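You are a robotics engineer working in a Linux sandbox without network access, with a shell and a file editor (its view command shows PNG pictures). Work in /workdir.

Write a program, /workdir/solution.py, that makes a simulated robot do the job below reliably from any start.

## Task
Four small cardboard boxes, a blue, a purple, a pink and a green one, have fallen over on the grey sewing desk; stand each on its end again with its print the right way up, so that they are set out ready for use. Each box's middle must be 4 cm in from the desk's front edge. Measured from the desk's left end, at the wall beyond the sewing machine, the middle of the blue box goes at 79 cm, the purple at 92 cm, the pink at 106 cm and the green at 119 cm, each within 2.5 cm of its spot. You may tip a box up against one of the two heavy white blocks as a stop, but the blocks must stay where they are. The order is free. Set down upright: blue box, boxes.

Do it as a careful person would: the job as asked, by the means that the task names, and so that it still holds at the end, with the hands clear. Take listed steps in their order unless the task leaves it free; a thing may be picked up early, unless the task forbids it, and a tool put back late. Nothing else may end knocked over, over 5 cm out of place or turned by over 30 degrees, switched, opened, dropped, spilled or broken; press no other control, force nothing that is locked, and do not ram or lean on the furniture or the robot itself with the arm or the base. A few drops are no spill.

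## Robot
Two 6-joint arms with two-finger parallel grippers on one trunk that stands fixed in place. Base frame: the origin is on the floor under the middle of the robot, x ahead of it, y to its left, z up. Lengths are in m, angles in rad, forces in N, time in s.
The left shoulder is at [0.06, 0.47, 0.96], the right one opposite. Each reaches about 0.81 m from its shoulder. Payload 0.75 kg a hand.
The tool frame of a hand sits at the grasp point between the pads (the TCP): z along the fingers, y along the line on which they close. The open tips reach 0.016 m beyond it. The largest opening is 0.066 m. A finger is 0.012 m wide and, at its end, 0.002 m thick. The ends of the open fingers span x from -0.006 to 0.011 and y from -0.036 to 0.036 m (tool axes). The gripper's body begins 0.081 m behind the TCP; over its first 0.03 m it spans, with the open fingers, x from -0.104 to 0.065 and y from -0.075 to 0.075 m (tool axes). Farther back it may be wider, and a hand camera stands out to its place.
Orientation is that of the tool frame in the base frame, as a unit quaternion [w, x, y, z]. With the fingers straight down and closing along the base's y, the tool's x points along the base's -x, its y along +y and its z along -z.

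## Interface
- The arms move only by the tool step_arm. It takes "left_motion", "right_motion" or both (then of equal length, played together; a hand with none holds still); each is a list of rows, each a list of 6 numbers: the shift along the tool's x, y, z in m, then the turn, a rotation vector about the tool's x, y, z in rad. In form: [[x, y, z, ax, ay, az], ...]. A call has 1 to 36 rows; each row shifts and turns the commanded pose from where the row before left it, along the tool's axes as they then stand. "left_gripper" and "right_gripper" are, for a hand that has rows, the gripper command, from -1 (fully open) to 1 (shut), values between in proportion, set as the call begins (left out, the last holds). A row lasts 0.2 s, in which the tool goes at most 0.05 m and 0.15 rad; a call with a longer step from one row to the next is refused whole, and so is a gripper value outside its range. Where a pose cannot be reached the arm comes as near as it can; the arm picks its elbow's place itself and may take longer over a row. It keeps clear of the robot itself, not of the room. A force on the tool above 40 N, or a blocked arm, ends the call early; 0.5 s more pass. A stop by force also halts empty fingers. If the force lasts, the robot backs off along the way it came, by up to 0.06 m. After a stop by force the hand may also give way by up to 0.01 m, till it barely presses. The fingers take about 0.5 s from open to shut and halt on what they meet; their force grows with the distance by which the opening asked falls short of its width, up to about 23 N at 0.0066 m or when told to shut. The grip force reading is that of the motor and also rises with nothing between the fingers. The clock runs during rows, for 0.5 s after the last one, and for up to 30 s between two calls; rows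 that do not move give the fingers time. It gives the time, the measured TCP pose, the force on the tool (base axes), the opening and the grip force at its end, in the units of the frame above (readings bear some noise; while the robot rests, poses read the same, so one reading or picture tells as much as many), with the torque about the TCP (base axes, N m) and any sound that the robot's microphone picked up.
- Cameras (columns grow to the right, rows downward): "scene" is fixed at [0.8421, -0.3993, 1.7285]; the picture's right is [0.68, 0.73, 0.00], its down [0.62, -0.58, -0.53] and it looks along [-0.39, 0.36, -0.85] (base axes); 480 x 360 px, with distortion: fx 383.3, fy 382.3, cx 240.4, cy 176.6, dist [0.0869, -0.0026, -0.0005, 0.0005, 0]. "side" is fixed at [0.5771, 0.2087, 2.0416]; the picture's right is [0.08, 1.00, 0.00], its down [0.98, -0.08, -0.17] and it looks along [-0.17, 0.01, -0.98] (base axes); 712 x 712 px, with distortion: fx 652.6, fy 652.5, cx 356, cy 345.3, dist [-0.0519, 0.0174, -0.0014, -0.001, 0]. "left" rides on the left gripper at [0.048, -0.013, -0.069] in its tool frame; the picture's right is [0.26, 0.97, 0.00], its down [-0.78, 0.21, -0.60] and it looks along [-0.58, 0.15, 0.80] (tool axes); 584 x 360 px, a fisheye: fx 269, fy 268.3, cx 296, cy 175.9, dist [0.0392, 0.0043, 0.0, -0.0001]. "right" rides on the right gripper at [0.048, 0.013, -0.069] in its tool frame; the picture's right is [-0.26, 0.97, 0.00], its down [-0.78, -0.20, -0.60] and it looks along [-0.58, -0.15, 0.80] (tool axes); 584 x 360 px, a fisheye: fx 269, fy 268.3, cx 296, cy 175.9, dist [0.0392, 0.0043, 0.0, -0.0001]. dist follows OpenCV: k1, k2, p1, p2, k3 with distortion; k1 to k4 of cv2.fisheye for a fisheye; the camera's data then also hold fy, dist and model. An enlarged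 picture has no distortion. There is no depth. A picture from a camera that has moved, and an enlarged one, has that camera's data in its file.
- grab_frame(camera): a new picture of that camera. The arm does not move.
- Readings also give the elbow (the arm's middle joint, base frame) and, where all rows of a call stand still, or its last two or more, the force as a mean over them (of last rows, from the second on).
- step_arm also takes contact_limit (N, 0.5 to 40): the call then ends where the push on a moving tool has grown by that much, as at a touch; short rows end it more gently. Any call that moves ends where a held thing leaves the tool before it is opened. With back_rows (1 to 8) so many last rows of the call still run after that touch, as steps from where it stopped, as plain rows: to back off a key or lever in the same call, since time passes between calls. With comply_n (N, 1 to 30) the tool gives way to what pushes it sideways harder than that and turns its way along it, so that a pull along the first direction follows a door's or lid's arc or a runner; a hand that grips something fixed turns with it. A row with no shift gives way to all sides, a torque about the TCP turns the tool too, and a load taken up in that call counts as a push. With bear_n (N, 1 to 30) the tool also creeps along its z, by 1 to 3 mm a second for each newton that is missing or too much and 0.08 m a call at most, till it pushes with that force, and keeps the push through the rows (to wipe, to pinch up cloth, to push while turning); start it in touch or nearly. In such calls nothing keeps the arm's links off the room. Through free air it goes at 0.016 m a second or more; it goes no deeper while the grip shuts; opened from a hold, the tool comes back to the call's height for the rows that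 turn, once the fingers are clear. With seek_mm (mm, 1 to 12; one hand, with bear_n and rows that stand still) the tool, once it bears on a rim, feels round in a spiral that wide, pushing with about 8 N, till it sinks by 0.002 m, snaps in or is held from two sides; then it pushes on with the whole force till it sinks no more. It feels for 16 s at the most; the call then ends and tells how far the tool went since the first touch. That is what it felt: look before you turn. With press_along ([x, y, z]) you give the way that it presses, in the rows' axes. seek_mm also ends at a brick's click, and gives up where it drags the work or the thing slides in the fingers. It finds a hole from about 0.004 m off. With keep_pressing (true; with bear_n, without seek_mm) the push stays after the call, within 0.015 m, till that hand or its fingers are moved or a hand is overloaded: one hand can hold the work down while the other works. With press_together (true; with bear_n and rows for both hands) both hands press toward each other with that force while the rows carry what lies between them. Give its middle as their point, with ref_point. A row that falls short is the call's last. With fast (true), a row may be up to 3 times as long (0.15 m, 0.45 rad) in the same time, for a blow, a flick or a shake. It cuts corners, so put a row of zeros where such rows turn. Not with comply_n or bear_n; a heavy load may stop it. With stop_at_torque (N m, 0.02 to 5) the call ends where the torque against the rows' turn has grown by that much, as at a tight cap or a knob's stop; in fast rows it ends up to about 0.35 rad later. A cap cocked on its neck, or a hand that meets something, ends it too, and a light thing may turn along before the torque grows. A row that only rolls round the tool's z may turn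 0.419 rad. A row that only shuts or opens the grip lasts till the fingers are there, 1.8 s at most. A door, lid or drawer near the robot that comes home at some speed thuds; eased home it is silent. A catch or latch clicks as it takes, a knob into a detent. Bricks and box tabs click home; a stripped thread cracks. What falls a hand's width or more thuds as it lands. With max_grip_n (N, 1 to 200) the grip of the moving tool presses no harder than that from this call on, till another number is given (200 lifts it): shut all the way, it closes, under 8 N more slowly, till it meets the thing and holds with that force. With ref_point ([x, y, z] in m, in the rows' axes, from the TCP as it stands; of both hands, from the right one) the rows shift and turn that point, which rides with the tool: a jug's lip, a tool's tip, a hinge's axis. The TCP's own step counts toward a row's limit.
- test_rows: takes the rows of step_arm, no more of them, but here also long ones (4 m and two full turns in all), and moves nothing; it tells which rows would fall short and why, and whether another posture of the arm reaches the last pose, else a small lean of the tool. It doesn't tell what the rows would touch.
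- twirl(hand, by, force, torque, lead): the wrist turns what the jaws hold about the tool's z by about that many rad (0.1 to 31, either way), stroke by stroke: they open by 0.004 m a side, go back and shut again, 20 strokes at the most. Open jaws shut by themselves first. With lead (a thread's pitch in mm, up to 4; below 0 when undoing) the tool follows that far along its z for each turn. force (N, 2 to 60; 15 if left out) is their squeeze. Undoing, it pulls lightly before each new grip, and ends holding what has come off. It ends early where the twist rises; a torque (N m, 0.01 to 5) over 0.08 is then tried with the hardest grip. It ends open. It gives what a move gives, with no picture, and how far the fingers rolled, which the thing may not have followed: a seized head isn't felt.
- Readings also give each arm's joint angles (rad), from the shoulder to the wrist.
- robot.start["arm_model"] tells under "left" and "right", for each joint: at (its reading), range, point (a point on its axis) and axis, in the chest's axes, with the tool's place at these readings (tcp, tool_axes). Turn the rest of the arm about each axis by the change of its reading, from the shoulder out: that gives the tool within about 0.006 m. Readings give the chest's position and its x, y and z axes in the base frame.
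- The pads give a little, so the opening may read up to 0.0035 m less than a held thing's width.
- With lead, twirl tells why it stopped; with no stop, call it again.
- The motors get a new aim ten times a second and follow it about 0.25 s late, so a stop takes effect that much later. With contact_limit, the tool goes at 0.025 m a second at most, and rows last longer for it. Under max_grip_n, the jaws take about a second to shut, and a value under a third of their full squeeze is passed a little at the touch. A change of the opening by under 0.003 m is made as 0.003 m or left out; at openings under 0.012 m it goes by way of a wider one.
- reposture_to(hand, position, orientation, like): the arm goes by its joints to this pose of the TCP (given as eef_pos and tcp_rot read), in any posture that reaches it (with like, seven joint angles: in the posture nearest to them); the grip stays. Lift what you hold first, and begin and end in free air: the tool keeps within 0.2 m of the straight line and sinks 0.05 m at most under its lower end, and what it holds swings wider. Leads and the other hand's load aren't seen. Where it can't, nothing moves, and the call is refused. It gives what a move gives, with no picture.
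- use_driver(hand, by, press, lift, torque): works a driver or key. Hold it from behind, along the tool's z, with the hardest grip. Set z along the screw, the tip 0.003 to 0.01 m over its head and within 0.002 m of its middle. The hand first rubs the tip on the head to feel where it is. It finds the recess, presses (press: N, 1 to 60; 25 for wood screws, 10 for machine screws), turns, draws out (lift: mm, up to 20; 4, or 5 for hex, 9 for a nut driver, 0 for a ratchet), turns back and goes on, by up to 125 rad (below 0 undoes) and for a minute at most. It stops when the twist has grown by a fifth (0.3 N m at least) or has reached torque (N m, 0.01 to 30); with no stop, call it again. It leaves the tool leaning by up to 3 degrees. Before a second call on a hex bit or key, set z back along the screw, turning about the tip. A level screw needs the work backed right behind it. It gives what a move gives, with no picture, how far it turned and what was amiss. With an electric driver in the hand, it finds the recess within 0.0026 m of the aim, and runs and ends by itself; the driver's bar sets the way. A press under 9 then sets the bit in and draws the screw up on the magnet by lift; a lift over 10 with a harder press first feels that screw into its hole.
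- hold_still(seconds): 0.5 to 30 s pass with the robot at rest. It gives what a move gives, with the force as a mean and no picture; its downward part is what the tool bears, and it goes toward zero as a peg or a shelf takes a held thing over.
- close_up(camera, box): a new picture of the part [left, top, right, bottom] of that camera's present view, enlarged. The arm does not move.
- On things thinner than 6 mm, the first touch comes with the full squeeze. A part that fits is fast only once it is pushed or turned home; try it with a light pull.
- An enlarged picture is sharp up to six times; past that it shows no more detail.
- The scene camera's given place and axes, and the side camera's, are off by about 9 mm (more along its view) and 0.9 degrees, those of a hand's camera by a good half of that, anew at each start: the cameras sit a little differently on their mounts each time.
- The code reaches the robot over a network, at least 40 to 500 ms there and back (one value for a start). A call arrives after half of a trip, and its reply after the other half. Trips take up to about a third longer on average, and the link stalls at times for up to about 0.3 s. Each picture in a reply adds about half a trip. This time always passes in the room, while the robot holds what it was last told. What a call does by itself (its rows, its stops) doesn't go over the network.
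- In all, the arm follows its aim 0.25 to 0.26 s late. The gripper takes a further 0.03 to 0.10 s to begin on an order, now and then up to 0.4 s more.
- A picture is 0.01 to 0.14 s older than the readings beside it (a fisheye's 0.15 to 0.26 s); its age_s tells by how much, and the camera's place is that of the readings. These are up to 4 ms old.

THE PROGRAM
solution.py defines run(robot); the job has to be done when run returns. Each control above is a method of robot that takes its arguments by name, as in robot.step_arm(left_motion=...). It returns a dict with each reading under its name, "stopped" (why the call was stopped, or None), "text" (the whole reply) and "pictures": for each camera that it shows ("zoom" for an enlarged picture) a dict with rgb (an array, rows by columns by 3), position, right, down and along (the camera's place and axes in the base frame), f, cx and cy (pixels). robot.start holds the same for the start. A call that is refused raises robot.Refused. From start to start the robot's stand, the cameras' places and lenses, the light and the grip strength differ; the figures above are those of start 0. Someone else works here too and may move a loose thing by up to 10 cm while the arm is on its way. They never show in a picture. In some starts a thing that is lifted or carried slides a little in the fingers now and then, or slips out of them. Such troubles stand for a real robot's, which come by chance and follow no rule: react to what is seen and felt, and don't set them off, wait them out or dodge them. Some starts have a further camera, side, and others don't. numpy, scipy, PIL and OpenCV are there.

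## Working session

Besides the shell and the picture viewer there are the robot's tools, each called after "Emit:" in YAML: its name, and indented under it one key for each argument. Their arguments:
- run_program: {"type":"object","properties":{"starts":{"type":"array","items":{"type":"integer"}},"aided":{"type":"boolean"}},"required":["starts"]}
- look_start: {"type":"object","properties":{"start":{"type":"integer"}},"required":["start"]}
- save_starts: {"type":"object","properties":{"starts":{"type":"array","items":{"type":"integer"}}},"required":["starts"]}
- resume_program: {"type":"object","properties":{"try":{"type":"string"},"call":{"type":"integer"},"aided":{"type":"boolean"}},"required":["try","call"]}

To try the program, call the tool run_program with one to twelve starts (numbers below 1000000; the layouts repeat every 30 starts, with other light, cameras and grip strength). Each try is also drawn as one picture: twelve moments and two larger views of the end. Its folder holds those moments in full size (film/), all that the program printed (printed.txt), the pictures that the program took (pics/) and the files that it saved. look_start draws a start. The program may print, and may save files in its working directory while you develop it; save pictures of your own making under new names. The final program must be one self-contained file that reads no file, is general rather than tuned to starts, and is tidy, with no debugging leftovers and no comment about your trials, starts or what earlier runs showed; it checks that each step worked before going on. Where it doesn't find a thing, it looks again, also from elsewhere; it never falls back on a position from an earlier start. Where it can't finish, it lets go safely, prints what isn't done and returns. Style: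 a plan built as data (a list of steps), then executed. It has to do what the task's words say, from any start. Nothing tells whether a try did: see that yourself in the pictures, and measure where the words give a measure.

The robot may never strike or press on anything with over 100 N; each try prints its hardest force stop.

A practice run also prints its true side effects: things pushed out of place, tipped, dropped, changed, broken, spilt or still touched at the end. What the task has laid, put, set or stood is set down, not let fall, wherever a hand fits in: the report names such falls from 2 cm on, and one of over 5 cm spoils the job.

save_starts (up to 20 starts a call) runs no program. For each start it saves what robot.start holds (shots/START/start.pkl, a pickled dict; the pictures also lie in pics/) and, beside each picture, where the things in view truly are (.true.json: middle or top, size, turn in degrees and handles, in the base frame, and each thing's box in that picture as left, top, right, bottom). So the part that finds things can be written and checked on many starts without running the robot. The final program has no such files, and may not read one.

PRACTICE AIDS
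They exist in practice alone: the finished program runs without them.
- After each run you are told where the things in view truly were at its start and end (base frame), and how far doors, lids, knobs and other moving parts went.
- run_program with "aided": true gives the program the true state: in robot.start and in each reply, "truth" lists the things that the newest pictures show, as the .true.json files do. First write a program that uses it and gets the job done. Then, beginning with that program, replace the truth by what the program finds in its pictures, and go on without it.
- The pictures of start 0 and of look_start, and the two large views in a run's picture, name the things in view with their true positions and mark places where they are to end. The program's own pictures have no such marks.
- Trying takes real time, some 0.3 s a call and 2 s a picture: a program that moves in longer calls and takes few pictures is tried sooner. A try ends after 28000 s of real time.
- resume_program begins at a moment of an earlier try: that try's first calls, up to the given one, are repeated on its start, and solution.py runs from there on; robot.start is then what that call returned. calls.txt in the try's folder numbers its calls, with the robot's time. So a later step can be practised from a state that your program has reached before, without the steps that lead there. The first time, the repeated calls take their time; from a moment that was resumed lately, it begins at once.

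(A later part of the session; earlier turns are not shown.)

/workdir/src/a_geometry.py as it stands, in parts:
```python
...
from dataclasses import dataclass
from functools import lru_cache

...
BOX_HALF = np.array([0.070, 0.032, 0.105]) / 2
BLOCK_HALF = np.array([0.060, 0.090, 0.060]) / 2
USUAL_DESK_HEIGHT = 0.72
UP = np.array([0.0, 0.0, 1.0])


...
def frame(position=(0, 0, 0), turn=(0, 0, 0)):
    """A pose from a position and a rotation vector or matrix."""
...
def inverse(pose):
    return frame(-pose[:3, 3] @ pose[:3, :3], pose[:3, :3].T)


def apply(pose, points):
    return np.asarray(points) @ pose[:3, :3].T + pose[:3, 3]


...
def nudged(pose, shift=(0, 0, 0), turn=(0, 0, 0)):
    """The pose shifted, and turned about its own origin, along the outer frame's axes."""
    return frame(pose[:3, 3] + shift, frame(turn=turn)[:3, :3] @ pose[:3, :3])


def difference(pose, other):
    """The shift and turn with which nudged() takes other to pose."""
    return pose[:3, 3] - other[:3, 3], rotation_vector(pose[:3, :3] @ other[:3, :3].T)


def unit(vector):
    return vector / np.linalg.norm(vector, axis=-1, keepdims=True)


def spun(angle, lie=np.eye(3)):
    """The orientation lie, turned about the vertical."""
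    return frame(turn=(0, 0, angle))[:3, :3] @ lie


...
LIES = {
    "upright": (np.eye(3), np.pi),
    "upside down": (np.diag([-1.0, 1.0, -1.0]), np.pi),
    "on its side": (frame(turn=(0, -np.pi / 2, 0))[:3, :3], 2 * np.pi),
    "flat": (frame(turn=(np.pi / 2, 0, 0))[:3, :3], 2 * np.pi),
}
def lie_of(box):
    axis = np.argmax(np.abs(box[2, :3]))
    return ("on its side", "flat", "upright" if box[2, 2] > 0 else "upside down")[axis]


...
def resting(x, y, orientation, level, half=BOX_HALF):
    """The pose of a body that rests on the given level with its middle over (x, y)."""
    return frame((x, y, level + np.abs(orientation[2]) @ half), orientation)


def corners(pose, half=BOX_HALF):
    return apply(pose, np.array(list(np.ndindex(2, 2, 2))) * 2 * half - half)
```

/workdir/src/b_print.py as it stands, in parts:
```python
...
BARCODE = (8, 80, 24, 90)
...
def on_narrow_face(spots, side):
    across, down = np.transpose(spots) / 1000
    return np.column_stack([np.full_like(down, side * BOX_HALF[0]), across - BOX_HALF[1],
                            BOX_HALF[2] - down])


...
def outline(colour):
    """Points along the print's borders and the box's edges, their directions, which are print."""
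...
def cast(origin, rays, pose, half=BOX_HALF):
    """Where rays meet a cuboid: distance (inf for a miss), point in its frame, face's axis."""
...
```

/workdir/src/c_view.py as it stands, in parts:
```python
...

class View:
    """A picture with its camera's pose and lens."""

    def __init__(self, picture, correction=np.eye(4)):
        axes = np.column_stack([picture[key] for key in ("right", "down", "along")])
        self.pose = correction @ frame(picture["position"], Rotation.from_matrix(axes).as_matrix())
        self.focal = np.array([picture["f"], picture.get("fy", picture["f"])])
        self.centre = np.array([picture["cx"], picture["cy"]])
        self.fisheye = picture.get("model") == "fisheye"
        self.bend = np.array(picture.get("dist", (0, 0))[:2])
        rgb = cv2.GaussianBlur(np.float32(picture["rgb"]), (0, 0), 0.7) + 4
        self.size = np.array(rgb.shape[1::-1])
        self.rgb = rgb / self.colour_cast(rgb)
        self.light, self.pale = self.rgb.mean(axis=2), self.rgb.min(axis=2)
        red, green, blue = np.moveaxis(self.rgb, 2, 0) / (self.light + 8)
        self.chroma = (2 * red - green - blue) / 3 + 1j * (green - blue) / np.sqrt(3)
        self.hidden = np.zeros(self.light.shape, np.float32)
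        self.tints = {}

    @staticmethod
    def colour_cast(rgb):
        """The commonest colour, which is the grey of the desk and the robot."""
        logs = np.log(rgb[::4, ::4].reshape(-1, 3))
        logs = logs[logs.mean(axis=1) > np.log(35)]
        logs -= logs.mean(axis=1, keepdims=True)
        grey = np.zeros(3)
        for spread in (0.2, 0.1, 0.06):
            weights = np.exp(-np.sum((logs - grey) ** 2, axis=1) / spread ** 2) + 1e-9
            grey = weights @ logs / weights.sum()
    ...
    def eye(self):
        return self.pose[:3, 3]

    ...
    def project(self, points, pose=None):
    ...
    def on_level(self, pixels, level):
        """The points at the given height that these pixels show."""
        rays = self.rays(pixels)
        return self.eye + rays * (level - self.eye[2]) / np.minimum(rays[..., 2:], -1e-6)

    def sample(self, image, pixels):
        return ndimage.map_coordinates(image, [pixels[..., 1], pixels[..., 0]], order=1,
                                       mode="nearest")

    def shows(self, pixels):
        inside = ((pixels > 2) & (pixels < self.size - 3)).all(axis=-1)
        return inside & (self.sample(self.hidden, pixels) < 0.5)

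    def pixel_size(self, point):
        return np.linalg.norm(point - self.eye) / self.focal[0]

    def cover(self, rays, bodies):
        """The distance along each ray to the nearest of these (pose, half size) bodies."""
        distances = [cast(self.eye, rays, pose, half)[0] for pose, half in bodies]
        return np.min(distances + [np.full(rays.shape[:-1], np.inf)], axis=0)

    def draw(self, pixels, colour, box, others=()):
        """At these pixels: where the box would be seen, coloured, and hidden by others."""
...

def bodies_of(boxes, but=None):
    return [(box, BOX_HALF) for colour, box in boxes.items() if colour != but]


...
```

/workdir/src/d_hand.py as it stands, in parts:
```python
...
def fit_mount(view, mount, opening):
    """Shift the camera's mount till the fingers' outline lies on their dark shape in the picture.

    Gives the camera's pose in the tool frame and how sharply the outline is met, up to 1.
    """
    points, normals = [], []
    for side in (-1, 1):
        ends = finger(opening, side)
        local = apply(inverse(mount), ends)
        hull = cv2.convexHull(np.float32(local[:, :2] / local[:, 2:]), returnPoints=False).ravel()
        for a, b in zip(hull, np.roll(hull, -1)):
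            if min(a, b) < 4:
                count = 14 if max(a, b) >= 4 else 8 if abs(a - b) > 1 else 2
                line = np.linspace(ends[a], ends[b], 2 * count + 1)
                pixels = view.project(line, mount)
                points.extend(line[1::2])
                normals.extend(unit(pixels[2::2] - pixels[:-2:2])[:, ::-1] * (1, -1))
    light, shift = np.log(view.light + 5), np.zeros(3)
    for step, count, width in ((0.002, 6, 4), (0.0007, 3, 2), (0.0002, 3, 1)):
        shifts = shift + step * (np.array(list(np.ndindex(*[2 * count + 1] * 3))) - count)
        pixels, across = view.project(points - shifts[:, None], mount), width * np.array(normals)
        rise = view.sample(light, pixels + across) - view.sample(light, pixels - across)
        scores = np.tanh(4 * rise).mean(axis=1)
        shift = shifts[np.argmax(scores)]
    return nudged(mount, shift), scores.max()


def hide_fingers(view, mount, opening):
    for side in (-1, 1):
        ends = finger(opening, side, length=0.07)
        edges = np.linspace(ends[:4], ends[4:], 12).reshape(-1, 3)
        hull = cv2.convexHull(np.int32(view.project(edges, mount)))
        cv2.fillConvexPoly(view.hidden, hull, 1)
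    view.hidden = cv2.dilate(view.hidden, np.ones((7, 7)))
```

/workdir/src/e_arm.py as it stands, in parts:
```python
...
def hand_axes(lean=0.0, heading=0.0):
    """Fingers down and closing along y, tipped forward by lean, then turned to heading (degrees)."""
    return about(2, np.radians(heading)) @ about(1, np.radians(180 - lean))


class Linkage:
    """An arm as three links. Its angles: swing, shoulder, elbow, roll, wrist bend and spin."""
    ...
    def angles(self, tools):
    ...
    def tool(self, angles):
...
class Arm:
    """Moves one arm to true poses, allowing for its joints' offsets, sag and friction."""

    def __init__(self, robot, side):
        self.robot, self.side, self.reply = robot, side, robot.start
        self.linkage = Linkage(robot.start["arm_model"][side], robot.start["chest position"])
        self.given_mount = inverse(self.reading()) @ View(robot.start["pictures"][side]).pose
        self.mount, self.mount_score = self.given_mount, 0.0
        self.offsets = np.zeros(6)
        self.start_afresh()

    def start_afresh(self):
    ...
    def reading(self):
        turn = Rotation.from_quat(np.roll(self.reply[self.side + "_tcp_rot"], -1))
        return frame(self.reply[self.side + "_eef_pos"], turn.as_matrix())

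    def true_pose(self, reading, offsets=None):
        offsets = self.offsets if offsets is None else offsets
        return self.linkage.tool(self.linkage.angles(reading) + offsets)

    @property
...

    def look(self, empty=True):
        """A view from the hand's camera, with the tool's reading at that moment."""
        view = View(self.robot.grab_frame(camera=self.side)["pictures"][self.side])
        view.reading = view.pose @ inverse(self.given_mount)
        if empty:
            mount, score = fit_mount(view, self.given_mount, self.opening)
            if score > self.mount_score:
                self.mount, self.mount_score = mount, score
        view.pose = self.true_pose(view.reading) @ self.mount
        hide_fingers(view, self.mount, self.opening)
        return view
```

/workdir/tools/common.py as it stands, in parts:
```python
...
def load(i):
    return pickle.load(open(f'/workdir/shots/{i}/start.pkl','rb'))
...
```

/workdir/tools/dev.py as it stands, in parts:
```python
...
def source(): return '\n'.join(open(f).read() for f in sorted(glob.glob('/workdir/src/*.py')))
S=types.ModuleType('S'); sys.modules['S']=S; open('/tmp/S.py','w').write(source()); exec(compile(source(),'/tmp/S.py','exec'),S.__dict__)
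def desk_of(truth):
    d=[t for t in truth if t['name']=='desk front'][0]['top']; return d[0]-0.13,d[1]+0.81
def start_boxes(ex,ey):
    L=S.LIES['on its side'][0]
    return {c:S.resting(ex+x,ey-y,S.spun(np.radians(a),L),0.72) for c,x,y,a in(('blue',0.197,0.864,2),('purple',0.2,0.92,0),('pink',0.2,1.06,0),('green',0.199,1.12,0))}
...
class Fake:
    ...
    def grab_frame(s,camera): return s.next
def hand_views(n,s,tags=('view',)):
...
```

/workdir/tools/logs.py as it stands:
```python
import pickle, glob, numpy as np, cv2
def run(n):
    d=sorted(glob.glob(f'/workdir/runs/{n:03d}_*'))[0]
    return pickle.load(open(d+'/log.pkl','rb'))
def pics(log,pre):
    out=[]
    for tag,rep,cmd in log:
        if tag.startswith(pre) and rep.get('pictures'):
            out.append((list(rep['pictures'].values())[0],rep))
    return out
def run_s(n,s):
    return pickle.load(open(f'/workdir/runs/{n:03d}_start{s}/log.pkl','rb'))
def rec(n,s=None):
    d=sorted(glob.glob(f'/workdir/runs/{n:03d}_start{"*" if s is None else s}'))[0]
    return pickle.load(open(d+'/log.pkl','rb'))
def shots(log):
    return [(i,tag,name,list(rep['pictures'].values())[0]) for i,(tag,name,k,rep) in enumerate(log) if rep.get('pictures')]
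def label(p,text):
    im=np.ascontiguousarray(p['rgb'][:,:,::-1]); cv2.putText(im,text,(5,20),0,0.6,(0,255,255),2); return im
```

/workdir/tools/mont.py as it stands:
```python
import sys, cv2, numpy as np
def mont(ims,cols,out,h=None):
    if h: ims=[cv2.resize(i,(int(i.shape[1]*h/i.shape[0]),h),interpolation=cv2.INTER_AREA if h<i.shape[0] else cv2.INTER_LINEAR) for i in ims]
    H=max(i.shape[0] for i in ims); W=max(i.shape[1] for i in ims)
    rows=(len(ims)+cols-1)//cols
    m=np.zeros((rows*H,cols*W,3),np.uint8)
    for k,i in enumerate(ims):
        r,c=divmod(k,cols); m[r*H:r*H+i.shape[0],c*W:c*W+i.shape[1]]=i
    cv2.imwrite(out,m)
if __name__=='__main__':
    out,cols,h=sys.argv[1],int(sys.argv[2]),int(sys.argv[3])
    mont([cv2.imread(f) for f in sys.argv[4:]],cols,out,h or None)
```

View /workdir/view/a.png

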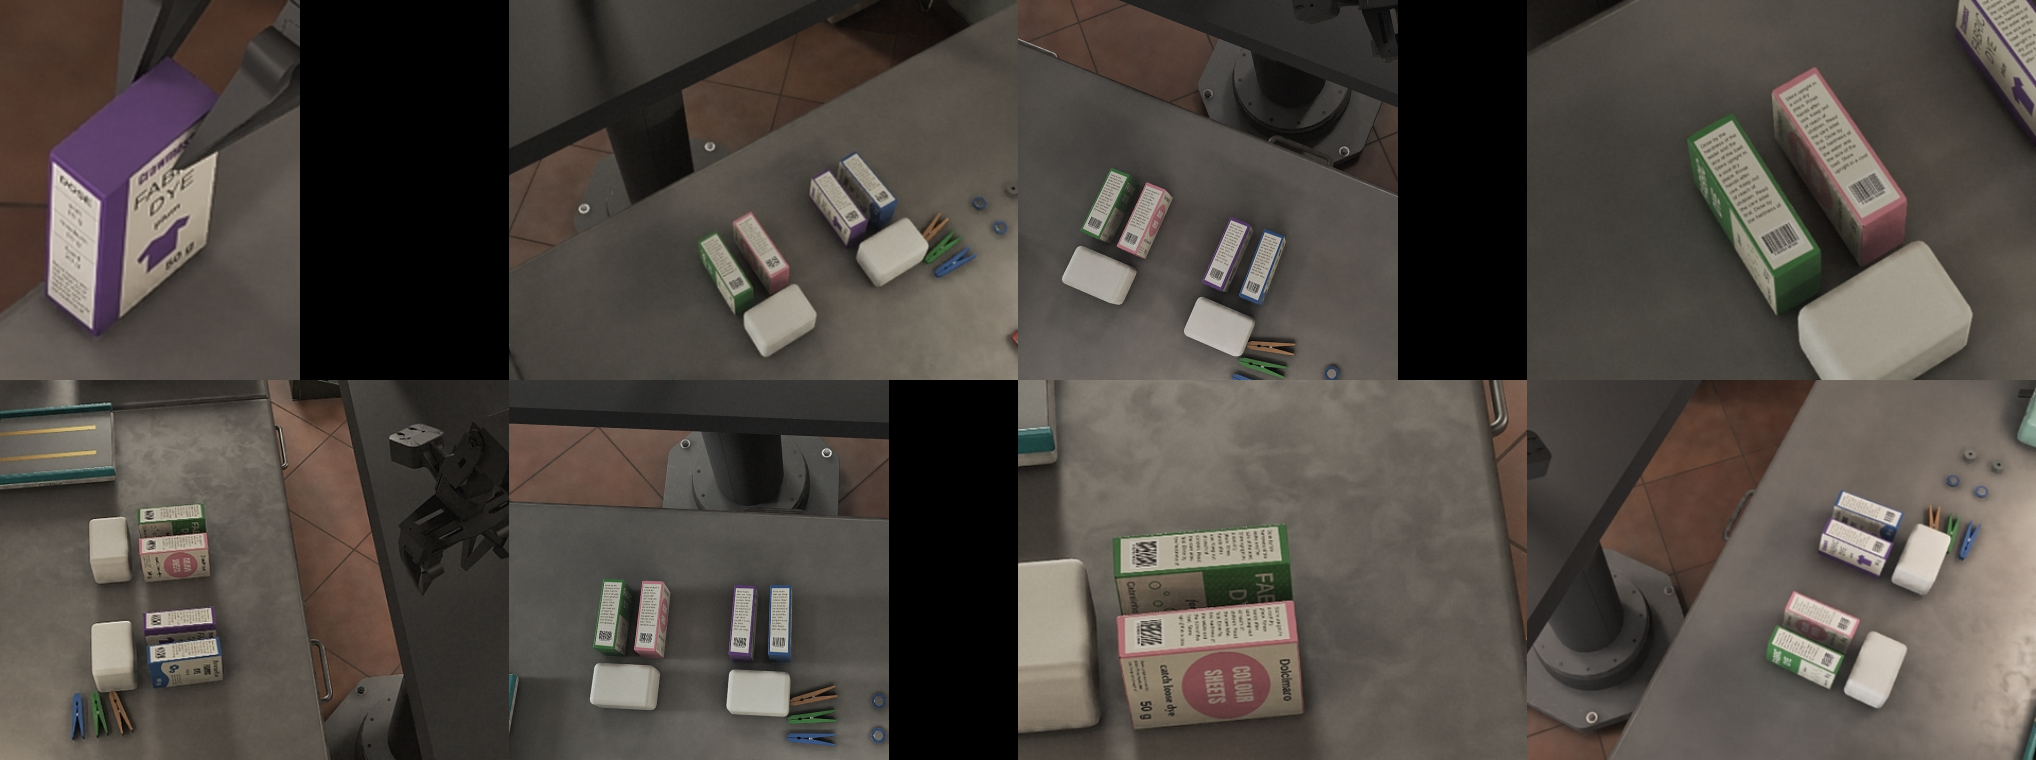

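```bash
cd /workdir && python3 - <<'EOF'
p='src/c_view.py'; s=open(p).read()
s=s[:s.index("def bodies_of(")]
s=s.replace('''    """A picture with its camera's pose and lens."""

    def __init__(self, picture, correction=np.eye(4)):
        axes = np.column_stack([picture[key] for key in ("right", "down", "along")])
        self.pose = correction @ frame(picture["position"], Rotation.from_matrix(axes).as_matrix())
''','''    """A picture with its lens and its camera's pose: as given, as believed and as last fitted."""

    def __init__(self, picture, source=None):
        axes = np.column_stack([picture[key] for key in ("right", "down", "along")])
        self.given = frame(picture["position"], Rotation.from_matrix(axes).as_matrix())
        self.source, self.pose = source, self.given
        if source:
            self.pose = self.believed = source.camera_pose(self)
''')
s=s.replace('''    def sample(self, image, pixels):
        return ndimage.map_coordinates(image, [pixels[..., 1], pixels[..., 0]], order=1,
                                       mode="nearest")

    def shows(self, pixels):
        inside = ((pixels > 2) & (pixels < self.size - 3)).all(axis=-1)
        return inside & (self.sample(self.hidden, pixels) < 0.5)
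''','''    def shows(self, pixels):
        inside = ((pixels > 2) & (pixels < self.size - 3)).all(axis=-1)
        return inside & (sample(self.hidden, pixels) < 0.5)
''')
s=s.replace('''class View:''','''def sample(image, pixels):
    return ndimage.map_coordinates(image, [pixels[..., 1], pixels[..., 0]], order=1, mode="nearest")


def lattice(low, high, step):
    """A grid of (column, row) pixels."""
    return np.dstack(np.meshgrid(*(np.arange(a, b, step, float) for a, b in zip(low, high))))


def blurred(image, sigma):
    return cv2.GaussianBlur(np.float32(image), (0, 0), sigma)


class View:''')
s=s.replace('rgb = cv2.GaussianBlur(np.float32(picture["rgb"]), (0, 0), 0.7) + 4','rgb = blurred(picture["rgb"], 0.7) + 4')
open(p,'w').write(s.rstrip()+'\n')
p='src/d_hand.py'; s=open(p).read().replace('view.sample(','sample('); open(p,'w').write(s)
EOF
cat > src/c_zfit.py <<'EOF'

# ---------------------------------------------------------------- fitting boxes to pictures

@dataclass
class Borders:
    """Points of a box's outline, with their normals and the pixels found for them in a view."""
    view: View
    colour: str
    points: np.ndarray
    normals: np.ndarray
    found: np.ndarray
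    expected: int

    def misses(self, camera, box):
        pixels = self.view.project(apply(box, self.points), camera)
        return np.sum(self.normals * (pixels - self.found), axis=1)

    def share_met(self, box):
        near = 1.2 + 0.0005 / self.view.pixel_size(box[:3, 3])
        return np.sum(np.abs(self.misses(self.view.pose, box)) < near) / max(self.expected, 25)


def bodies_of(boxes, but=None):
    return [(box, BOX_HALF) for colour, box in boxes.items() if colour != but]


def find_borders(view, colour, box, others, reach):
    """Pair the box's outline with colour borders in the picture, up to reach pixels away."""
    points, directions, printed = outline(colour)
    world = apply(box, points)
    pixels = view.project(world)
    along = unit(view.project(apply(box, points + 1e-4 * directions)) - pixels + 1e-9)
    normals = along[:, ::-1] * (1, -1)
    sides = view.draw(np.array([pixels - normals, pixels + normals]), colour, box, others)[1]
    normals *= (sides[1] - sides[0])[:, None]
    away = np.linalg.norm(world - view.eye, axis=1)
    clear = view.cover(unit(world - view.eye), [(box, BOX_HALF * 0.998), *others]) > away
    keep = (sides[0] != sides[1]) & clear & view.shows(pixels)
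    points, normals, pixels = points[keep], normals[keep], pixels[keep]
    steps = np.arange(-reach - 1.0, reach + 1.1, 0.5)
    across = pixels[:, None] + steps[:, None] * normals[:, None]
    tint, pale = sample(view.tint(colour), across), sample(view.pale, across)
    darkening = (pale[:, :-4] - pale[:, 4:]) / (pale.max(axis=1, keepdims=True) + 10)
    tinted = np.clip(5 * ndimage.maximum_filter1d(tint, 7, axis=1)[:, 4:], 0, 1)
    rise = np.where(printed[keep, None], darkening * tinted, tint[:, 4:] - tint[:, :-4])
    steps = steps[2:-2]
    best = np.argmax(rise * np.exp(-0.5 * (steps / reach) ** 2), axis=1)
    peak = rise[np.arange(len(best)), best]
    weights = np.maximum(rise - 0.6 * peak[:, None], 0) * (np.abs(steps - steps[best, None]) < 1.6)
    found = pixels + normals * (weights @ steps / (weights.sum(axis=1) + 1e-9))[:, None]
    good = (peak > 0.09) & view.shows(found)
    return Borders(view, colour, points[good], normals[good], found[good], len(good))


class Fit:
    """A few unknowns, adjusted till the boxes' outlines fall on their borders in the pictures.

    spreads lists the unknowns' likely sizes, as arrays; scene takes the unknowns in that form
    and gives a camera pose for each view and a pose for each box.
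    """

    def __init__(self, scene, *spreads):
        self.scene, self.spreads = scene, [np.array(spread, float) for spread in spreads]
        self.cuts = np.cumsum([spread.size for spread in self.spreads])
        self.numbers = np.zeros(self.cuts[-1])

    def unknowns(self, step=0):
        return [part.reshape(spread.shape) * spread for part, spread in
                zip(np.split(self.numbers + step, self.cuts[:-1]), self.spreads)]

    def result(self):
        """Give the views their fitted poses, and return the boxes."""
        cameras, boxes = self.scene(*self.unknowns())
        for view, camera in cameras.items():
            view.pose = camera
        return boxes

    def improve(self, borders, scale):
        """One Gauss-Newton step, which heeds misses of more than scale pixels less and less."""
        def misses(step):
            cameras, boxes = self.scene(*self.unknowns(step))
            return np.concatenate([border.misses(cameras[border.view], boxes[border.colour])
                                   for border in borders])

        each = np.eye(len(self.numbers))
        miss = misses(0)
        slopes = np.column_stack([(misses(1e-3 * one) - miss) * 1e3 for one in each])
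        step = np.zeros(len(each))
        for width in np.maximum(scale / np.array([1, 2, 4, 4]), 0.7):
            weights = 1 / (1 + ((miss + slopes @ step) / width) ** 2) / (1.5 + scale / 2) ** 2
            step = -np.linalg.solve(slopes.T @ (slopes * weights[:, None]) + each,
                                    slopes.T @ (miss * weights) + self.numbers)
        self.numbers = self.numbers + step

    def align(self, views, reaches, fixed=()):
        """Find borders and improve by turns, within fewer pixels each time; give the boxes."""
        for reach in reaches:
            boxes = self.result()
            self.improve([find_borders(view, colour, box, bodies_of(boxes, colour) + list(fixed), reach)
                          for view in views for colour, box in boxes.items()], reach)
        return self.result()


def aim_roughly(view, boxes, limit):
    """The camera turned by up to limit (rad) so that the boxes' colours fall where they are seen."""
    pixels = lattice((0, 0), view.size, 4)
    tilts, rolls = (np.linspace(-most, most, 2 * int(most * radius / 7) + 3)
                    for most, radius in ((limit, view.focal[0]), (limit / 2, 150)))
    turns = np.array([(a, b, c) for a in tilts for b in tilts for c in rolls])
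    turns = Rotation.from_rotvec(turns @ view.pose[:3, :3].T).as_matrix()
    scores = np.zeros(len(turns))
    for colour, box in boxes.items():
        ink = view.draw(pixels, colour, box, bodies_of(boxes, colour))[1]
        weights = (blurred(ink, 0.7) - 0.8 * blurred(ink, 3)).ravel()
        chosen = np.flatnonzero(np.abs(weights) > 0.04)
        stride = len(chosen) // 300 + 1
        chosen = chosen[::stride]
        moved = view.project(view.eye + view.rays(pixels.reshape(-1, 2)[chosen]) @ turns)
        tint = np.pad(blurred(view.tint(colour) * (1 - view.hidden), 2.5), 1)
        spots = np.int32(np.clip(moved + 1.5, 0, view.size + 1))
        scores += stride * tint[spots[..., 1], spots[..., 0]] @ weights[chosen]
    return frame(view.eye, turns[np.argmax(scores)] @ view.pose[:3, :3])


def register(view, boxes, limit):
    """Fit a camera's pose to known boxes; give the borders of those that are met well."""
    camera = aim_roughly(view, boxes, limit)
    fit = Fit(lambda change: ({view: nudged(camera, *change)}, boxes), [[0.025] * 3, [0.06] * 3])
    fit.align([view], (14, 10, 7, 5, 3, 2))
    borders = [find_borders(view, colour, box, bodies_of(boxes, colour), 2)
               for colour, box in boxes.items()]
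    return [border for border in borders if border.share_met(boxes[border.colour]) > 0.6]


def slid(box, x, y, angle):
    return nudged(box, (x, y, 0), (0, 0, angle))


def refine(views, colour, box, others):
    """Fit a resting box's place and heading, letting each camera be a little off."""
    def scene(change, wobbles):
        return ({view: nudged(view.believed, *wobble) for view, wobble in zip(views, wobbles)},
                {colour: slid(box, *change)})
    fit = Fit(scene, [0.015, 0.015, 0.25], [view.source.wobble for view in views])
    return fit.align(views, (8, 6, 4, 3, 2), others)[colour]


def overlap(view, colour, box, others, step=0.001):
    """How well the box's colour matches the picture, up to 1, and how much of it is in view."""
    ends, scale = view.project(corners(box)), view.pixel_size(box[:3, 3])
    low, high = np.clip([ends.min(axis=0) - 0.01 / scale, ends.max(axis=0) + 0.01 / scale], -200, 900)
    pixels = lattice(low, high + 1, max(step / scale, 1))
    seen, ink, covered = view.draw(pixels, colour, box, others)
    shown = view.shows(pixels)
    ink, tint = (blurred(image * shown, 1) for image in (ink, sample(view.tint(colour), pixels)))
    match = np.sum(ink * tint) / np.sqrt(np.sum(ink ** 2) * np.sum(tint ** 2) + 100)
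    return match, np.sum(seen & shown) / (np.sum(seen | covered) + 1)


def barcode_darkness(view, box, others):
    """How much darker the label is at the barcode than at the same place near the other end."""
    side = np.sign((view.eye - box[:3, 3]) @ box[:3, 0])
    foot = on_narrow_face(lattice(BARCODE[:2], BARCODE[2:], 1).reshape(-1, 2), side)
    points = apply(box, [foot, foot * (1, 1, -1)])
    rays, pixels = unit(points - view.eye), view.project(points)
    open_to_view = view.cover(rays, others) > np.linalg.norm(points - view.eye, axis=-1)
    if not (open_to_view & view.shows(pixels)).all() or abs(rays[0, 0] @ box[:3, 0]) < 0.3:
        return 0.0
    at_foot, at_top = sample(view.light, pixels).mean(axis=1)
    return np.clip(np.log(at_top / at_foot), -0.2, 0.2)


def judge(views, colour, box, others):
    """How well the pictures bear out a box in this pose, from 0 to about 1."""
    total, weight = 0.0, 0.05
    for view in views:
        match, share = overlap(view, colour, box, others)
        met = find_borders(view, colour, box, others, 3).share_met(box)
        total += share * ((match + met) / 2 + 0.25 * barcode_darkness(view, box, others))
        weight += share
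    return total / weight


def blobs(view, signal, level, count):
    """The points over the work area where a signal in the picture is densest."""
    points = np.dstack([lattice(*WORK_AREA, 0.002), np.zeros(lattice(*WORK_AREA, 0.002).shape[:2]) + level])
    pixels = view.project(points)
    density = blurred(sample(signal, pixels) * view.shows(pixels), 12)
    peaks = (density == ndimage.maximum_filter(density, 41)) & (density > 0.01)
    return points[peaks][np.argsort(-density[peaks])[:count]]


def match_turns(view, signal, spot, level, lie, period, half, paint):
    """Headings and places near the spot at which a painted cuboid matches a signal best."""
    step, middle = 0.00125 / view.pixel_size(spot), view.project(spot)
    pixels = middle + step * lattice((-112, -112), (112, 112), 1)
    image = cv2.pyrDown(np.float32(sample(signal, pixels) * view.shows(pixels)))
    rays, found = view.rays(pixels[48:-48, 48:-48]), []
    for heading in np.arange(0, period - 0.01, np.pi / 12):
        pose = resting(*spot[:2], spun(heading, lie), level, half)
        distance, point, axis = cast(view.eye, rays, pose, half)
        template = cv2.pyrDown(np.float32(np.isfinite(distance) * paint(point, axis)))
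        _, best, _, place = cv2.minMaxLoc(cv2.matchTemplate(image, template, cv2.TM_CCORR))
        pixel = view.project(pose[:3, 3]) + step * (2 * np.array(place) - 48)
        pose[:3, 3] = view.on_level(pixel, pose[2, 3])
        found.append((best / np.sqrt(np.sum(template ** 2) + 1), pose))
    return [here for here, before, after in zip(found, found[-1:] + found, found[1:] + found)
            if here[0] >= max(before[0], after[0])]


def end_for_end(box):
    """The same block of space with the print's top and foot exchanged."""
    return box @ frame(turn=(np.pi, 0, 0) if lie_of(box) == "on its side" else (0, np.pi, 0))


def best_of(views, colour, guesses, others):
    """The score and pose of the best of these guesses, each refined and tried either way up."""
    results = [(0.0, None)]
    for guess in guesses:
        for box in (guess, end_for_end(guess)):
            box = refine(views, colour, box, others)
            results.append((judge(views, colour, box, others), box))
    return max(results, key=lambda result: result[0])


def search(views, colour, spot, level, others):
    """The score and pose of the box near this spot, in whatever way it rests."""
    guesses = []
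    for view in views:
        view.pose = view.believed
        found = [guess for lie, period in LIES.values() for guess in
                 match_turns(view, view.tint(colour), spot, level, lie, period, BOX_HALF,
                             partial(ink_at, colour))]
        guesses += [pose for _, pose in sorted(found, key=lambda guess: -guess[0])[:4]]
    return best_of(views, colour, guesses, others)
EOF
python3 - <<'EOF'
p='/workdir/src/a_geometry.py'; s=open(p).read()
s=s.replace("import lru_cache","import lru_cache, partial")
s=s.replace("USUAL_DESK_HEIGHT = 0.72\n","USUAL_DESK_HEIGHT = 0.72\nWORK_AREA = np.array([(0.26, -0.45), (0.74, 0.45)])\n")
open(p,'w').write(s)
p='/workdir/src/e_arm.py'; s=open(p).read()
s=s.replace('''View(robot.start["pictures"][side]).pose''','''View(robot.start["pictures"][side]).given''')
s=s.replace('''    def __init__(self, robot, side):
        self.robot, self.side, self.reply''','''    wobble = [[0.002] * 3, [0.007] * 3]

    def __init__(self, robot, side):
        self.robot, self.side, self.reply''')
s=s.replace('''friction."""

    wobble''','''friction."""
    wobble''')
s=s[:s.index("    def look(self")]+'''    def camera_pose(self, view, change=0):
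        return self.true_pose(view.given @ inverse(self.given_mount), change) @ self.mount

    def look(self, empty=True):
        """A view from the hand's camera. Empty fingers also show how the camera is mounted."""
        view = View(self.robot.grab_frame(camera=self.side)["pictures"][self.side], self)
        if empty:
            mount, score = fit_mount(view, self.given_mount, self.opening)
            if score > self.mount_score:
                self.mount, self.mount_score = mount, score
                view.pose = view.believed = self.camera_pose(view)
        hide_fingers(view, self.mount, self.opening)
        return view
'''
s=s.replace('''    def true_pose(self, reading, offsets=None):
        offsets = self.offsets if offsets is None else offsets
        return self.linkage.tool(self.linkage.angles(reading) + offsets)
''','''    def true_pose(self, reading, change=0):
        return self.linkage.tool(self.linkage.angles(reading) + self.offsets + change)
''')
open(p,'w').write(s)
EOF
cat > src/f_watch.py <<'EOF'

class FixedCamera:
    """A camera in the room, with a correction (shift, turn) to its given pose."""
    wobble = [[0.001] * 3, [0.001] * 3]
    doubt = [[0.009] * 3, [0.012] * 3]

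    def __init__(self, robot, name):
        self.robot, self.name = robot, name
        self.offsets = np.zeros((2, 3))
        self.whole = View(robot.start["pictures"][name])

    def camera_pose(self, view, change=0):
        return nudged(view.given, *(self.offsets + change))

    def look(self, points):
        """A close-up that takes in these points, or None if they are out of the picture."""
        pixels = self.whole.project(points, self.camera_pose(self.whole))
        low, high = np.int32(np.clip([pixels.min(axis=0), pixels.max(axis=0)], 0, self.whole.size))
        if min(high - low) < 20:
            return None
        reply = self.robot.close_up(camera=self.name, box=[*low.tolist(), *high.tolist()])
        return View(reply["pictures"]["zoom"], self)
EOF
cat > tools/t_find.py <<'EOF'
import sys; sys.path.insert(0,'/workdir/tools')
from dev import *
for s in (1,2,3,4,5,8):
    st,log=rec(7,s); ex,ey=desk_of(st['truth']); B=start_boxes(ex,ey); f=Fake(st)
    for cam in('scene','side'):
        C=S.FixedCamera(f,cam); P=[(t,rep['pictures']['zoom']) for t,n,k,rep in log if n=='close_up' and k['camera']==cam]
        wide=S.View([p for t,p in P if t=='all'][0],C); pair=[S.View(p,C) for t,p in P if t=='pair']
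        for name,vs in(('wide',[wide,wide]),('pair',pair)):
            F={}; t0=time.time(); txt=''
            for rnd in range(2):
                txt+=' ||'
                for i,c in enumerate(B):
                    spots=S.blobs(wide,wide.tint(c),0.76,3)
                    k=int(np.argmin(np.linalg.norm(spots-B[c][:3,3],axis=1)))
                    sc,b=S.search([vs[i//2]],c,spots[k],0.72,S.bodies_of(F,c)); F[c]=b
                    d,w=S.difference(b,B[c]); ang=min(np.linalg.norm(w),np.linalg.norm(S.difference(b@S.frame(turn=(0,0,np.pi)),B[c])[1]))
                    txt+=f' {c[:2]}{k} {sc:.2f} {np.round(d[:2]*1000).astype(int)} {np.degrees(ang):.0f}' if rnd else f' {sc:.2f} {np.degrees(ang):.0f}'
            print(s,cam,name,txt,f'{time.time()-t0:.1f}s')
EOF
python3 tools/t_find.py
```

```text
1 scene wide  || 0.92 1 0.93 1 0.86 2 0.95 1 || bl1 0.90 [10  6] 1 pu0 0.93 [8 6] 1 pi0 0.84 [5 7] 2 gr2 0.95 [4 6] 1 3.2s
1 scene pair  || 0.95 1 0.95 2 0.93 1 0.96 2 || bl1 0.93 [10  6] 1 pu0 0.95 [9 6] 2 pi0 0.91 [6 6] 1 gr2 0.96 [5 6] 2 3.6s
1 side wide  || 0.95 0 0.95 0 0.89 1 0.92 0 || bl1 0.93 [3 0] 0 pu1 0.95 [3 0] 0 pi0 0.87 [3 0] 1 gr1 0.92 [ 4 -1] 0 3.6s
1 side pair  || 0.95 0 0.94 0 0.94 1 0.91 0 || bl1 0.93 [3 1] 0 pu1 0.94 [3 0] 0 pi0 0.91 [3 0] 1 gr1 0.91 [4 0] 0 3.6s
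2 scene wide  || 0.97 1 0.94 1 0.95 1 0.89 1 || bl0 0.96 [38 33] 1 pu0 0.94 [39 35] 1 pi0 0.94 [43 38] 1 gr0 0.89 [46 39] 1 3.1s
2 scene pair  || 0.96 1 0.95 1 0.96 1 0.89 1 || bl0 0.95 [37 34] 1 pu0 0.95 [39 36] 1 pi0 0.95 [43 39] 1 gr0 0.89 [46 40] 1 3.6s
2 side wide  || 0.98 0 0.95 0 0.92 0 0.94 0 || bl2 0.98 [4 5] 0 pu1 0.95 [4 5] 0 pi0 0.92 [4 6] 0 gr1 0.94 [5 5] 0 3.6s
2 side pair  || 0.96 0 0.95 0 0.97 1 0.92 0 || bl2 0.96 [4 5] 0 pu1 0.95 [4 5] 0 pi0 0.97 [4 6] 1 gr1 0.92 [5 6] 0 3.6s
3 scene wide  || 0.83 0 0.92 0 0.83 1 0.92 0 || bl1 0.92 [ 4 14] 0 pu0 0.92 [ 5 14] 0 pi0 0.81 [ 6 12] 1 gr0 0.92 [ 6 11] 0 3.1s
3 scene pair  || 0.81 0 0.95 0 0.92 0 0.94 0 || bl1 0.91 [ 5 13] 0 pu0 0.95 [ 6 13] 0 pi0 0.89 [ 6 11] 0 gr0 0.94 [ 7 10] 0 3.4s
3 side wide  || 0.95 0 0.95 0 0.88 0 0.92 1 || bl0 0.93 [-5 10] 0 pu0 0.95 [-6 11] 0 pi0 0.86 [-5 12] 0 gr1 0.92 [-5 12] 1 3.4s
3 side pair  || 0.94 0 0.93 0 0.93 0 0.86 1 || bl0 0.92 [-5 10] 0 pu0 0.93 [-5 11] 0 pi0 0.91 [-5 13] 0 gr1 0.86 [-5 13] 1 3.4s
4 scene wide  || 0.82 0 0.93 1 0.78 1 0.94 1 || bl0 0.90 [20 43] 0 pu0 0.93 [21 42] 1 pi1 0.84 [18 40] 1 gr0 0.94 [18 38] 1 3.0s
4 scene pair  || 0.82 1 0.96 1 0.86 1 0.95 1 || bl0 0.89 [22 42] 1 pu0 0.96 [21 42] 1 pi1 0.92 [19 38] 1 gr0 0.95 [19 37] 1 3.3s
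4 side wide  || 0.90 0 0.95 0 0.91 0 0.95 0 || bl1 0.88 [0 2] 0 pu0 0.95 [1 2] 0 pi1 0.89 [2 2] 0 gr1 0.95 [3 2] 0 3.3s
4 side pair  || 0.90 0 0.94 0 0.90 0 0.94 0 || bl1 0.88 [1 2] 0 pu0 0.94 [1 2] 0 pi1 0.89 [2 2] 0 gr1 0.94 [3 2] 0 3.4s
5 scene wide  || 0.86 0 0.90 0 0.88 0 0.89 1 || bl0 0.87 [-1 -8] 0 pu0 0.90 [ 0 -9] 0 pi0 0.86 [  0 -11] 0 gr1 0.89 [  0 -12] 1 2.9s
5 scene pair  || 0.86 0 0.93 0 0.91 0 0.92 0 || bl0 0.88 [ 1 -9] 0 pu0 0.93 [  1 -10] 0 pi0 0.89 [  1 -12] 0 gr1 0.92 [  1 -13] 0 3.0s
5 side wide  || 0.97 1 0.93 1 0.92 0 0.93 1 || bl1 0.97 [-6  0] 1 pu0 0.93 [-6  0] 1 pi0 0.91 [-7  0] 0 gr1 0.93 [-7  0] 1 3.0s
5 side pair  || 0.96 1 0.96 1 0.96 0 0.86 1 || bl1 0.96 [-5  0] 1 pu0 0.96 [-6  0] 1 pi0 0.96 [-7  1] 0 gr1 0.86 [-6  0] 1 3.0s
8 scene wide  || 0.78 1 0.95 1 0.89 1 0.93 0 || bl1 0.88 [-6 11] 1 pu0 0.95 [-6 12] 1 pi0 0.88 [-4 11] 1 gr0 0.93 [-3 11] 0 2.8s
8 scene pair  || 0.80 1 0.88 1 0.92 1 0.91 0 || bl1 0.91 [-6 11] 1 pu0 0.88 [-5 11] 1 pi0 0.92 [-4 10] 1 gr0 0.91 [-3 11] 0 3.2s
8 side wide  || 0.91 0 0.92 0 0.82 0 0.92 0 || bl1 0.89 [ 2 -5] 0 pu1 0.92 [ 2 -5] 0 pi0 0.80 [ 1 -5] 0 gr1 0.92 [ 3 -5] 0 3.2s
8 side pair  || 0.94 0 0.94 0 0.96 0 0.88 0 || bl1 0.91 [ 2 -5] 0 pu1 0.94 [ 2 -5] 0 pi0 0.93 [ 2 -5] 0 gr1 0.88 [ 2 -5] 0 3.3s
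```

```bash
cd /workdir && python3 - <<'EOF'
p='/workdir/src/e_arm.py'; s=open(p).read()
s=s.replace('''    wobble = [[0.002] * 3, [0.007] * 3]
''','''    doubt = np.radians([1.2, 0.9, 1.3, 3.0, 1.8, 3.0])
    wobble = [[0.0015] * 3, [0.007] * 3]
''')
s=s.replace('''    def true_pose(self, reading, change=0):
        return self.linkage.tool(self.linkage.angles(reading) + self.offsets + change)

    @property
    def pose(self):
        return self.true_pose(self.reading())
''','''    def true_pose(self, reading, offsets):
        return self.linkage.tool(self.linkage.angles(reading) + offsets)

    @property
    def pose(self):
        return self.true_pose(self.reading(), self.offsets)
''')
s=s.replace('''    def camera_pose(self, view, change=0):
        return self.true_pose(view.given @ inverse(self.given_mount), change) @ self.mount
''','''    def camera_pose(self, view, offsets):
        return self.true_pose(view.given @ inverse(self.given_mount), offsets) @ self.mount
''')
s=s.replace('''                view.pose = view.believed = self.camera_pose(view)
''','''                view.place()
''')
open(p,'w').write(s)
p='/workdir/src/c_view.py'; s=open(p).read()
s=s.replace('''        self.source, self.pose = source, self.given
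        if source:
            self.pose = self.believed = source.camera_pose(self)
''','''        self.source = source
        self.place()
''')
s=s.replace('''    @staticmethod
    def colour_cast''','''    def place(self):
        """Take the pose that the camera's calibration now gives."""
        source = self.source
        self.pose = self.believed = source.camera_pose(self, source.offsets) if source else self.given

    @staticmethod
    def colour_cast''')
open(p,'w').write(s)
p='/workdir/src/f_watch.py'; s=open(p).read()
s=s.replace('''    def camera_pose(self, view, change=0):
        return nudged(view.given, *(self.offsets + change))
''','''    def camera_pose(self, view, offsets):
        return nudged(view.given, *offsets)
''').replace("self.camera_pose(self.whole))","self.camera_pose(self.whole, self.offsets))")
s+='''

def calibrate(borders, boxes):
    """Fit the cameras' poses, the joints' offsets and the boxes to all views at once.

    Sets the offsets, and gives the boxes and how much higher they are than was thought.
    """
    views = list(dict.fromkeys(border.view for border in borders))
    sources = list(dict.fromkeys(view.source for view in views))

    def scene(rise, slides, wobbles, *offsets):
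        offsets = dict(zip(sources, offsets))
        cameras = {view: nudged(view.source.camera_pose(view, offsets[view.source]), *wobble)
                   for view, wobble in zip(views, wobbles)}
        return cameras, {colour: nudged(slid(box, *slide), rise * UP)
                         for (colour, box), slide in zip(boxes.items(), slides)}

    fit = Fit(scene, 0.02, [[0.05, 0.05, 0.1]] * len(boxes), [view.source.wobble for view in views],
              *[source.doubt for source in sources])
    for scale in (200, 30, 8, 3):
        fit.improve(borders, scale)
    rise, _, _, *offsets = fit.unknowns()
    for source, offset in zip(sources, offsets):
        source.offsets = offset
    return fit.result(), float(rise)
'''
open(p,'w').write(s)
EOF
cat > tools/t_cal.py <<'EOF'
import sys; sys.path.insert(0,'/workdir/tools')
from dev import *
keep={}
for s in (1,2,3,4,5,8):
    st,log,A,V=hand_views(7,s,('view','wall')); ex,ey=desk_of(st['truth']); B=start_boxes(ex,ey); f=Fake(st)
    W={}
    for cam in('scene','side'):
        C=S.FixedCamera(f,cam); W[cam]=S.View([rep['pictures']['zoom'] for t,n,k,rep in log if n=='close_up' and k['camera']==cam and t=='all'][0],C)
    F={}
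    for c in B:
        spots=S.blobs(W['scene'],W['scene'].tint(c),0.76,3); k=int(np.argmin(np.linalg.norm(spots-B[c][:3,3],axis=1)))
        F[c]=S.search([W['scene']],c,spots[k],0.72,S.bodies_of(F,c))[1]
    t0=time.time(); fixed={c:S.register(W[c],F,0.06) for c in W}; t1=time.time()
    H=[(a,v,S.register(v,F,0.25)) for a,v,t in V if t=='view']; t2=time.time()
    print(s,[len(b) for b in fixed.values()],''.join(f'{a.side[0]}{len(b)} ' for a,v,b in H),f'{(t1-t0)/2:.1f} {(t2-t1)/len(H):.1f}')
    def pick(idx):
        out=[]
        for h in('left','right'):
            hh=[b for a,v,b in H if a.side==h]; out+=[x for i in idx for x in hh[i] if len(hh[i])>1]
        return out
    for name,bs in(('scene+0',fixed['scene']+pick([0])),('scene+012',fixed['scene']+pick([0,1,2])),('scene+02L',fixed['scene']+pick([0,2,-1])),('both+012L',fixed['scene']+fixed['side']+pick([0,1,2,-1])),('both+all',fixed['scene']+fixed['side']+[x for a,v,b in H for x in b])):
        t0=time.time(); G,rise=S.calibrate(bs,F)
        print('   ',name,np.round(np.ravel([(G[c]-B[c])[:2,3] for c in('blue','green')])*1000,1),'rise',round(rise*1000,1),np.degrees(A['left'].offsets).round(1),f'{time.time()-t0:.1f}s')
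    keep[s]=({h:a.offsets for h,a in A.items()},{c:W[c].source.offsets for c in W},rise)
pickle.dump(keep,open('/tmp/cal.pkl','wb'))
EOF
python3 tools/t_cal.py
```

```text
1 [4, 4] l4 l4 l4 l4 l4 l2 l2 l3 r4 r4 r4 r4 r2 r2  0.3 0.3
    scene+0 [ 2.5 -5.8  1.2 -3. ] rise 3.2 [ 1.6 -0.3 -0.2 -5.2  0.4  1.9] 0.2s
    scene+012 [ 2.1 -4.4  2.6 -2.5] rise 0.5 [ 1.7 -0.2 -0.1 -5.2  0.1  1.5] 0.6s
    scene+02L [-1.5 -3.1 -1.3 -1.1] rise 0.8 [ 1.5 -0.6  0.4 -5.2  0.4  1.4] 0.5s
    both+012L [-0.2 -2.2  0.8 -0.8] rise 0.8 [ 1.6 -0.7  0.5 -5.2  0.1  1.2] 1.0s
    both+all [-0.4 -2.6  0.9 -1. ] rise 1.6 [ 1.6 -0.6  0.4 -5.2  0.1  1.2] 2.0s
2 [4, 4] l4 l0 l4 l4 l4 l2 l2 r1 r1 r1 r2 r2 r1 r2  0.3 0.3
    scene+0 [17.6 20.3 24.4 24.2] rise 3.9 [ 1.   0.1 -0.1  4.1 -0.3  0.6] 0.1s
    scene+012 [17.2 19.8 23.8 23.1] rise 2.6 [ 1.1  0.2 -0.3  3.9 -0.3  0.8] 0.1s
    scene+02L [4.  5.8 5.6 7.4] rise 3.0 [-0.8  0.  -0.3  3.6  0.   0.3] 0.3s
    both+012L [4.8 6.5 6.5 7.8] rise 2.2 [-0.7  0.1 -0.3  3.6 -0.1  0.3] 0.4s
    both+all [-0.9  1.5 -0.7  2.9] rise 3.1 [-1.5 -0.  -0.2  3.7  0.  -0.2] 1.5s
3 [4, 4] l4 l4 l4 l4 l4 l2 l2 r3 r4 r2 r2  0.2 0.3
    scene+0 [-1.8 -3.4  0.6 -0.8] rise 1.8 [-0.3 -0.1  0.1 -0.1  0.1  1.4] 0.2s
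    scene+012 [-3.  -4.5 -2.4 -2.2] rise -0.5 [-0.6  0.   0.3  0.2 -0.2  1.5] 0.5s
    scene+02L [-5.3 -2.9 -4.7 -0.8] rise 1.2 [-0.5 -0.4  0.5 -0.   0.3  1.7] 0.5s
    both+012L [-4.4 -2.9 -4.2 -1. ] rise -0.1 [-0.6 -0.3  0.6  0.  -0.1  1.7] 0.9s
    both+all [-4.4 -3.5 -4.2 -1.3] rise 0.4 [-0.6 -0.3  0.6  0.1 -0.2  1.6] 1.4s
4 [4, 4] l4 l4 l4 l0 l4 l2 l2 l2 r1 r1 r1 r2 r1 r2  0.2 0.3
    scene+0 [11.4  7.9 10.3 10.4] rise 3.4 [ 1.2 -0.  -0.2 -0.2 -0.2 -1. ] 0.1s
    scene+012 [8.  2.7 8.  5.5] rise -0.8 [ 0.5  0.3  0.1 -0.  -1.1 -2. ] 0.2s
    scene+02L [ 1.4 -0.9  0.6  1.1] rise 2.6 [ 0.  -0.2  0.2 -0.3 -0.5 -2. ] 0.3s
    both+012L [ 3.9 -0.1  3.9  1.2] rise -0.2 [ 0.   0.1  0.2 -0.2 -1.  -2.2] 0.5s
    both+all [ 0.5 -2.6 -0.3 -1.1] rise 1.1 [-0.4 -0.2  0.4 -0.2 -0.9 -2.5] 1.5s
5 [4, 4] l4 l4 l4 l4 l4 l2 l2 r4 r3 r4 r4 r2 r2 r2 r2  0.2 0.3
    scene+0 [ 1.6 -0.4  1.2  1.4] rise 7.5 [-0.4 -0.2 -0.5  2.   1.   1. ] 0.2s
    scene+012 [0.3 0.  1.1 1.8] rise 3.6 [-0.3 -0.1 -0.1  2.   0.6  0.7] 0.5s
    scene+02L [-1.6  1.8 -1.1  3.3] rise 5.1 [-0.4 -0.5  0.1  1.8  1.   0.7] 0.5s
    both+012L [-1.8  1.8 -0.8  3.4] rise 3.3 [-0.4 -0.4  0.4  1.9  0.7  0.6] 1.0s
    both+all [-2.1  2.7 -1.   4.5] rise 3.3 [-0.4 -0.5  0.5  1.8  0.6  0.7] 2.3s
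8 [4, 4] l4 l4 l4 l4 l4 l2 l2 l2 r4 r4 r4 r4 r2 r2 r2 r2  0.2 0.3
    scene+0 [-6.6 -3.3 -3.  -0.5] rise -0.5 [-0.4  0.1  0.2  0.9  1.2  2.3] 0.2s
    scene+012 [-5.4 -1.4 -2.5  0.6] rise -1.0 [0.  0.2 0.1 0.7 1.3 3. ] 0.6s
    scene+02L [-8.7 -1.2 -4.8  0.5] rise 0.6 [-0.3 -0.2  0.3  0.7  1.6  2.4] 0.5s
    both+012L [-6.4 -0.1 -3.9  1.7] rise -0.4 [-0.1 -0.1  0.3  0.6  1.5  3.1] 1.0s
    both+all [-6.3  0.1 -4.   2.2] rise 0.4 [ 0.  -0.2  0.4  0.6  1.4  3.2] 2.6s
```

```bash
cd /workdir && cat > tools/t_ref.py <<'EOF'
import sys; sys.path.insert(0,'/workdir/tools')
from dev import *
O=np.radians([[1.8,-.8,.9,-5.3,-.1,1.6],[-.2,.1,-.2,.9,.3,1.3],[-1.6,.4,-.5,3.7,-.2,-.4],[.6,.8,-1.1,-1.7,1.2,-3.4],[-.1,0,.2,0,-.2,2],[-1,.4,-.6,1.7,2.4,-2.9],[-.2,-.3,.8,-.3,-1.1,-2.6],[.7,1.5,-2.1,-2.7,2.5,-.8],[-.4,.5,-.5,1.9,.7,.7],[-.2,-.2,.6,1.4,-.9,-3.3],[.4,.5,-.8,.6,1.7,3.9],[1.2,1,-1.3,-3.2,.8,-1]])
st,log=rec(7,1); L=S.Linkage(st['arm_model']['left'],st['chest position'])
for z in (0.75,0.85,0.95,1.05):
    row=[]
    for r in (0.35,0.42,0.5,0.56):
        T=S.frame((0.06+r,0.47,z),S.hand_axes()); q=L.angles(T)
        row.append(np.sqrt(np.mean([(L.tool(q+o)-T)[:3,3]**2 for o in O],axis=0)).round(4)*1000)
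    print(z,*row)
EOF
python3 tools/t_ref.py
cat > tools/t_edge.py <<'EOF'
import sys; sys.path.insert(0,'/workdir/tools')
from dev import *
cal=pickle.load(open('/tmp/cal.pkl','rb')); ims=[]
for s in (1,2,3,4,5,8):
    st,log,A,V=hand_views(7,s,('view','wall')); ex,ey=desk_of(st['truth'])
    for h,a in A.items(): a.offsets=cal[s][0][h]
    for a,v,t in V: v.place()
    for a,v,t in [x for x in V if x[2]=='wall']:
        g=S.lattice((ex-0.06,ey-0.1),(ex+0.2,ey+0.1),0.001); P=np.dstack([g,np.full(g.shape[:2],0.72+cal[s][2])]); px=v.project(P)
        im=np.dstack([S.sample(v.rgb[:,:,k],px) for k in (2,1,0)]); l=im.mean(axis=2,keepdims=True); im=np.clip((l+(im-l)*2.5)*130/np.median(l[:100,70:150]),0,255)*(0.4+0.6*v.shows(px))[:,:,None]
        im=np.ascontiguousarray(im.astype(np.uint8)); im[100,::8]=(0,0,255); im[::8,60]=(0,0,255); ims.append(cv2.resize(im,None,fx=1.4,fy=1.4))
mont(ims,5,'/workdir/view/a.png')
EOF
python3 tools/t_edge.py
```

```text
0.75 [2.5 1.8 1.6] [2.4 2.1 1.8] [2.2 2.5 2.1] [2.4 2.8 2.3]
0.85 [2.7 2.3 0.9] [2.5 2.3 1.2] [2.3 2.5 1.7] [2.4 2.8 2.1]
0.95 [2.6 3.3 1.1] [2.5 2.9 1. ] [2.4 2.7 1.5] [2.6 2.8 2. ]
1.05 [2.6 3.8 1.3] [2.5 3.1 1. ] [2.5 2.6 1.5] [23.4  2.7 12.6]
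```

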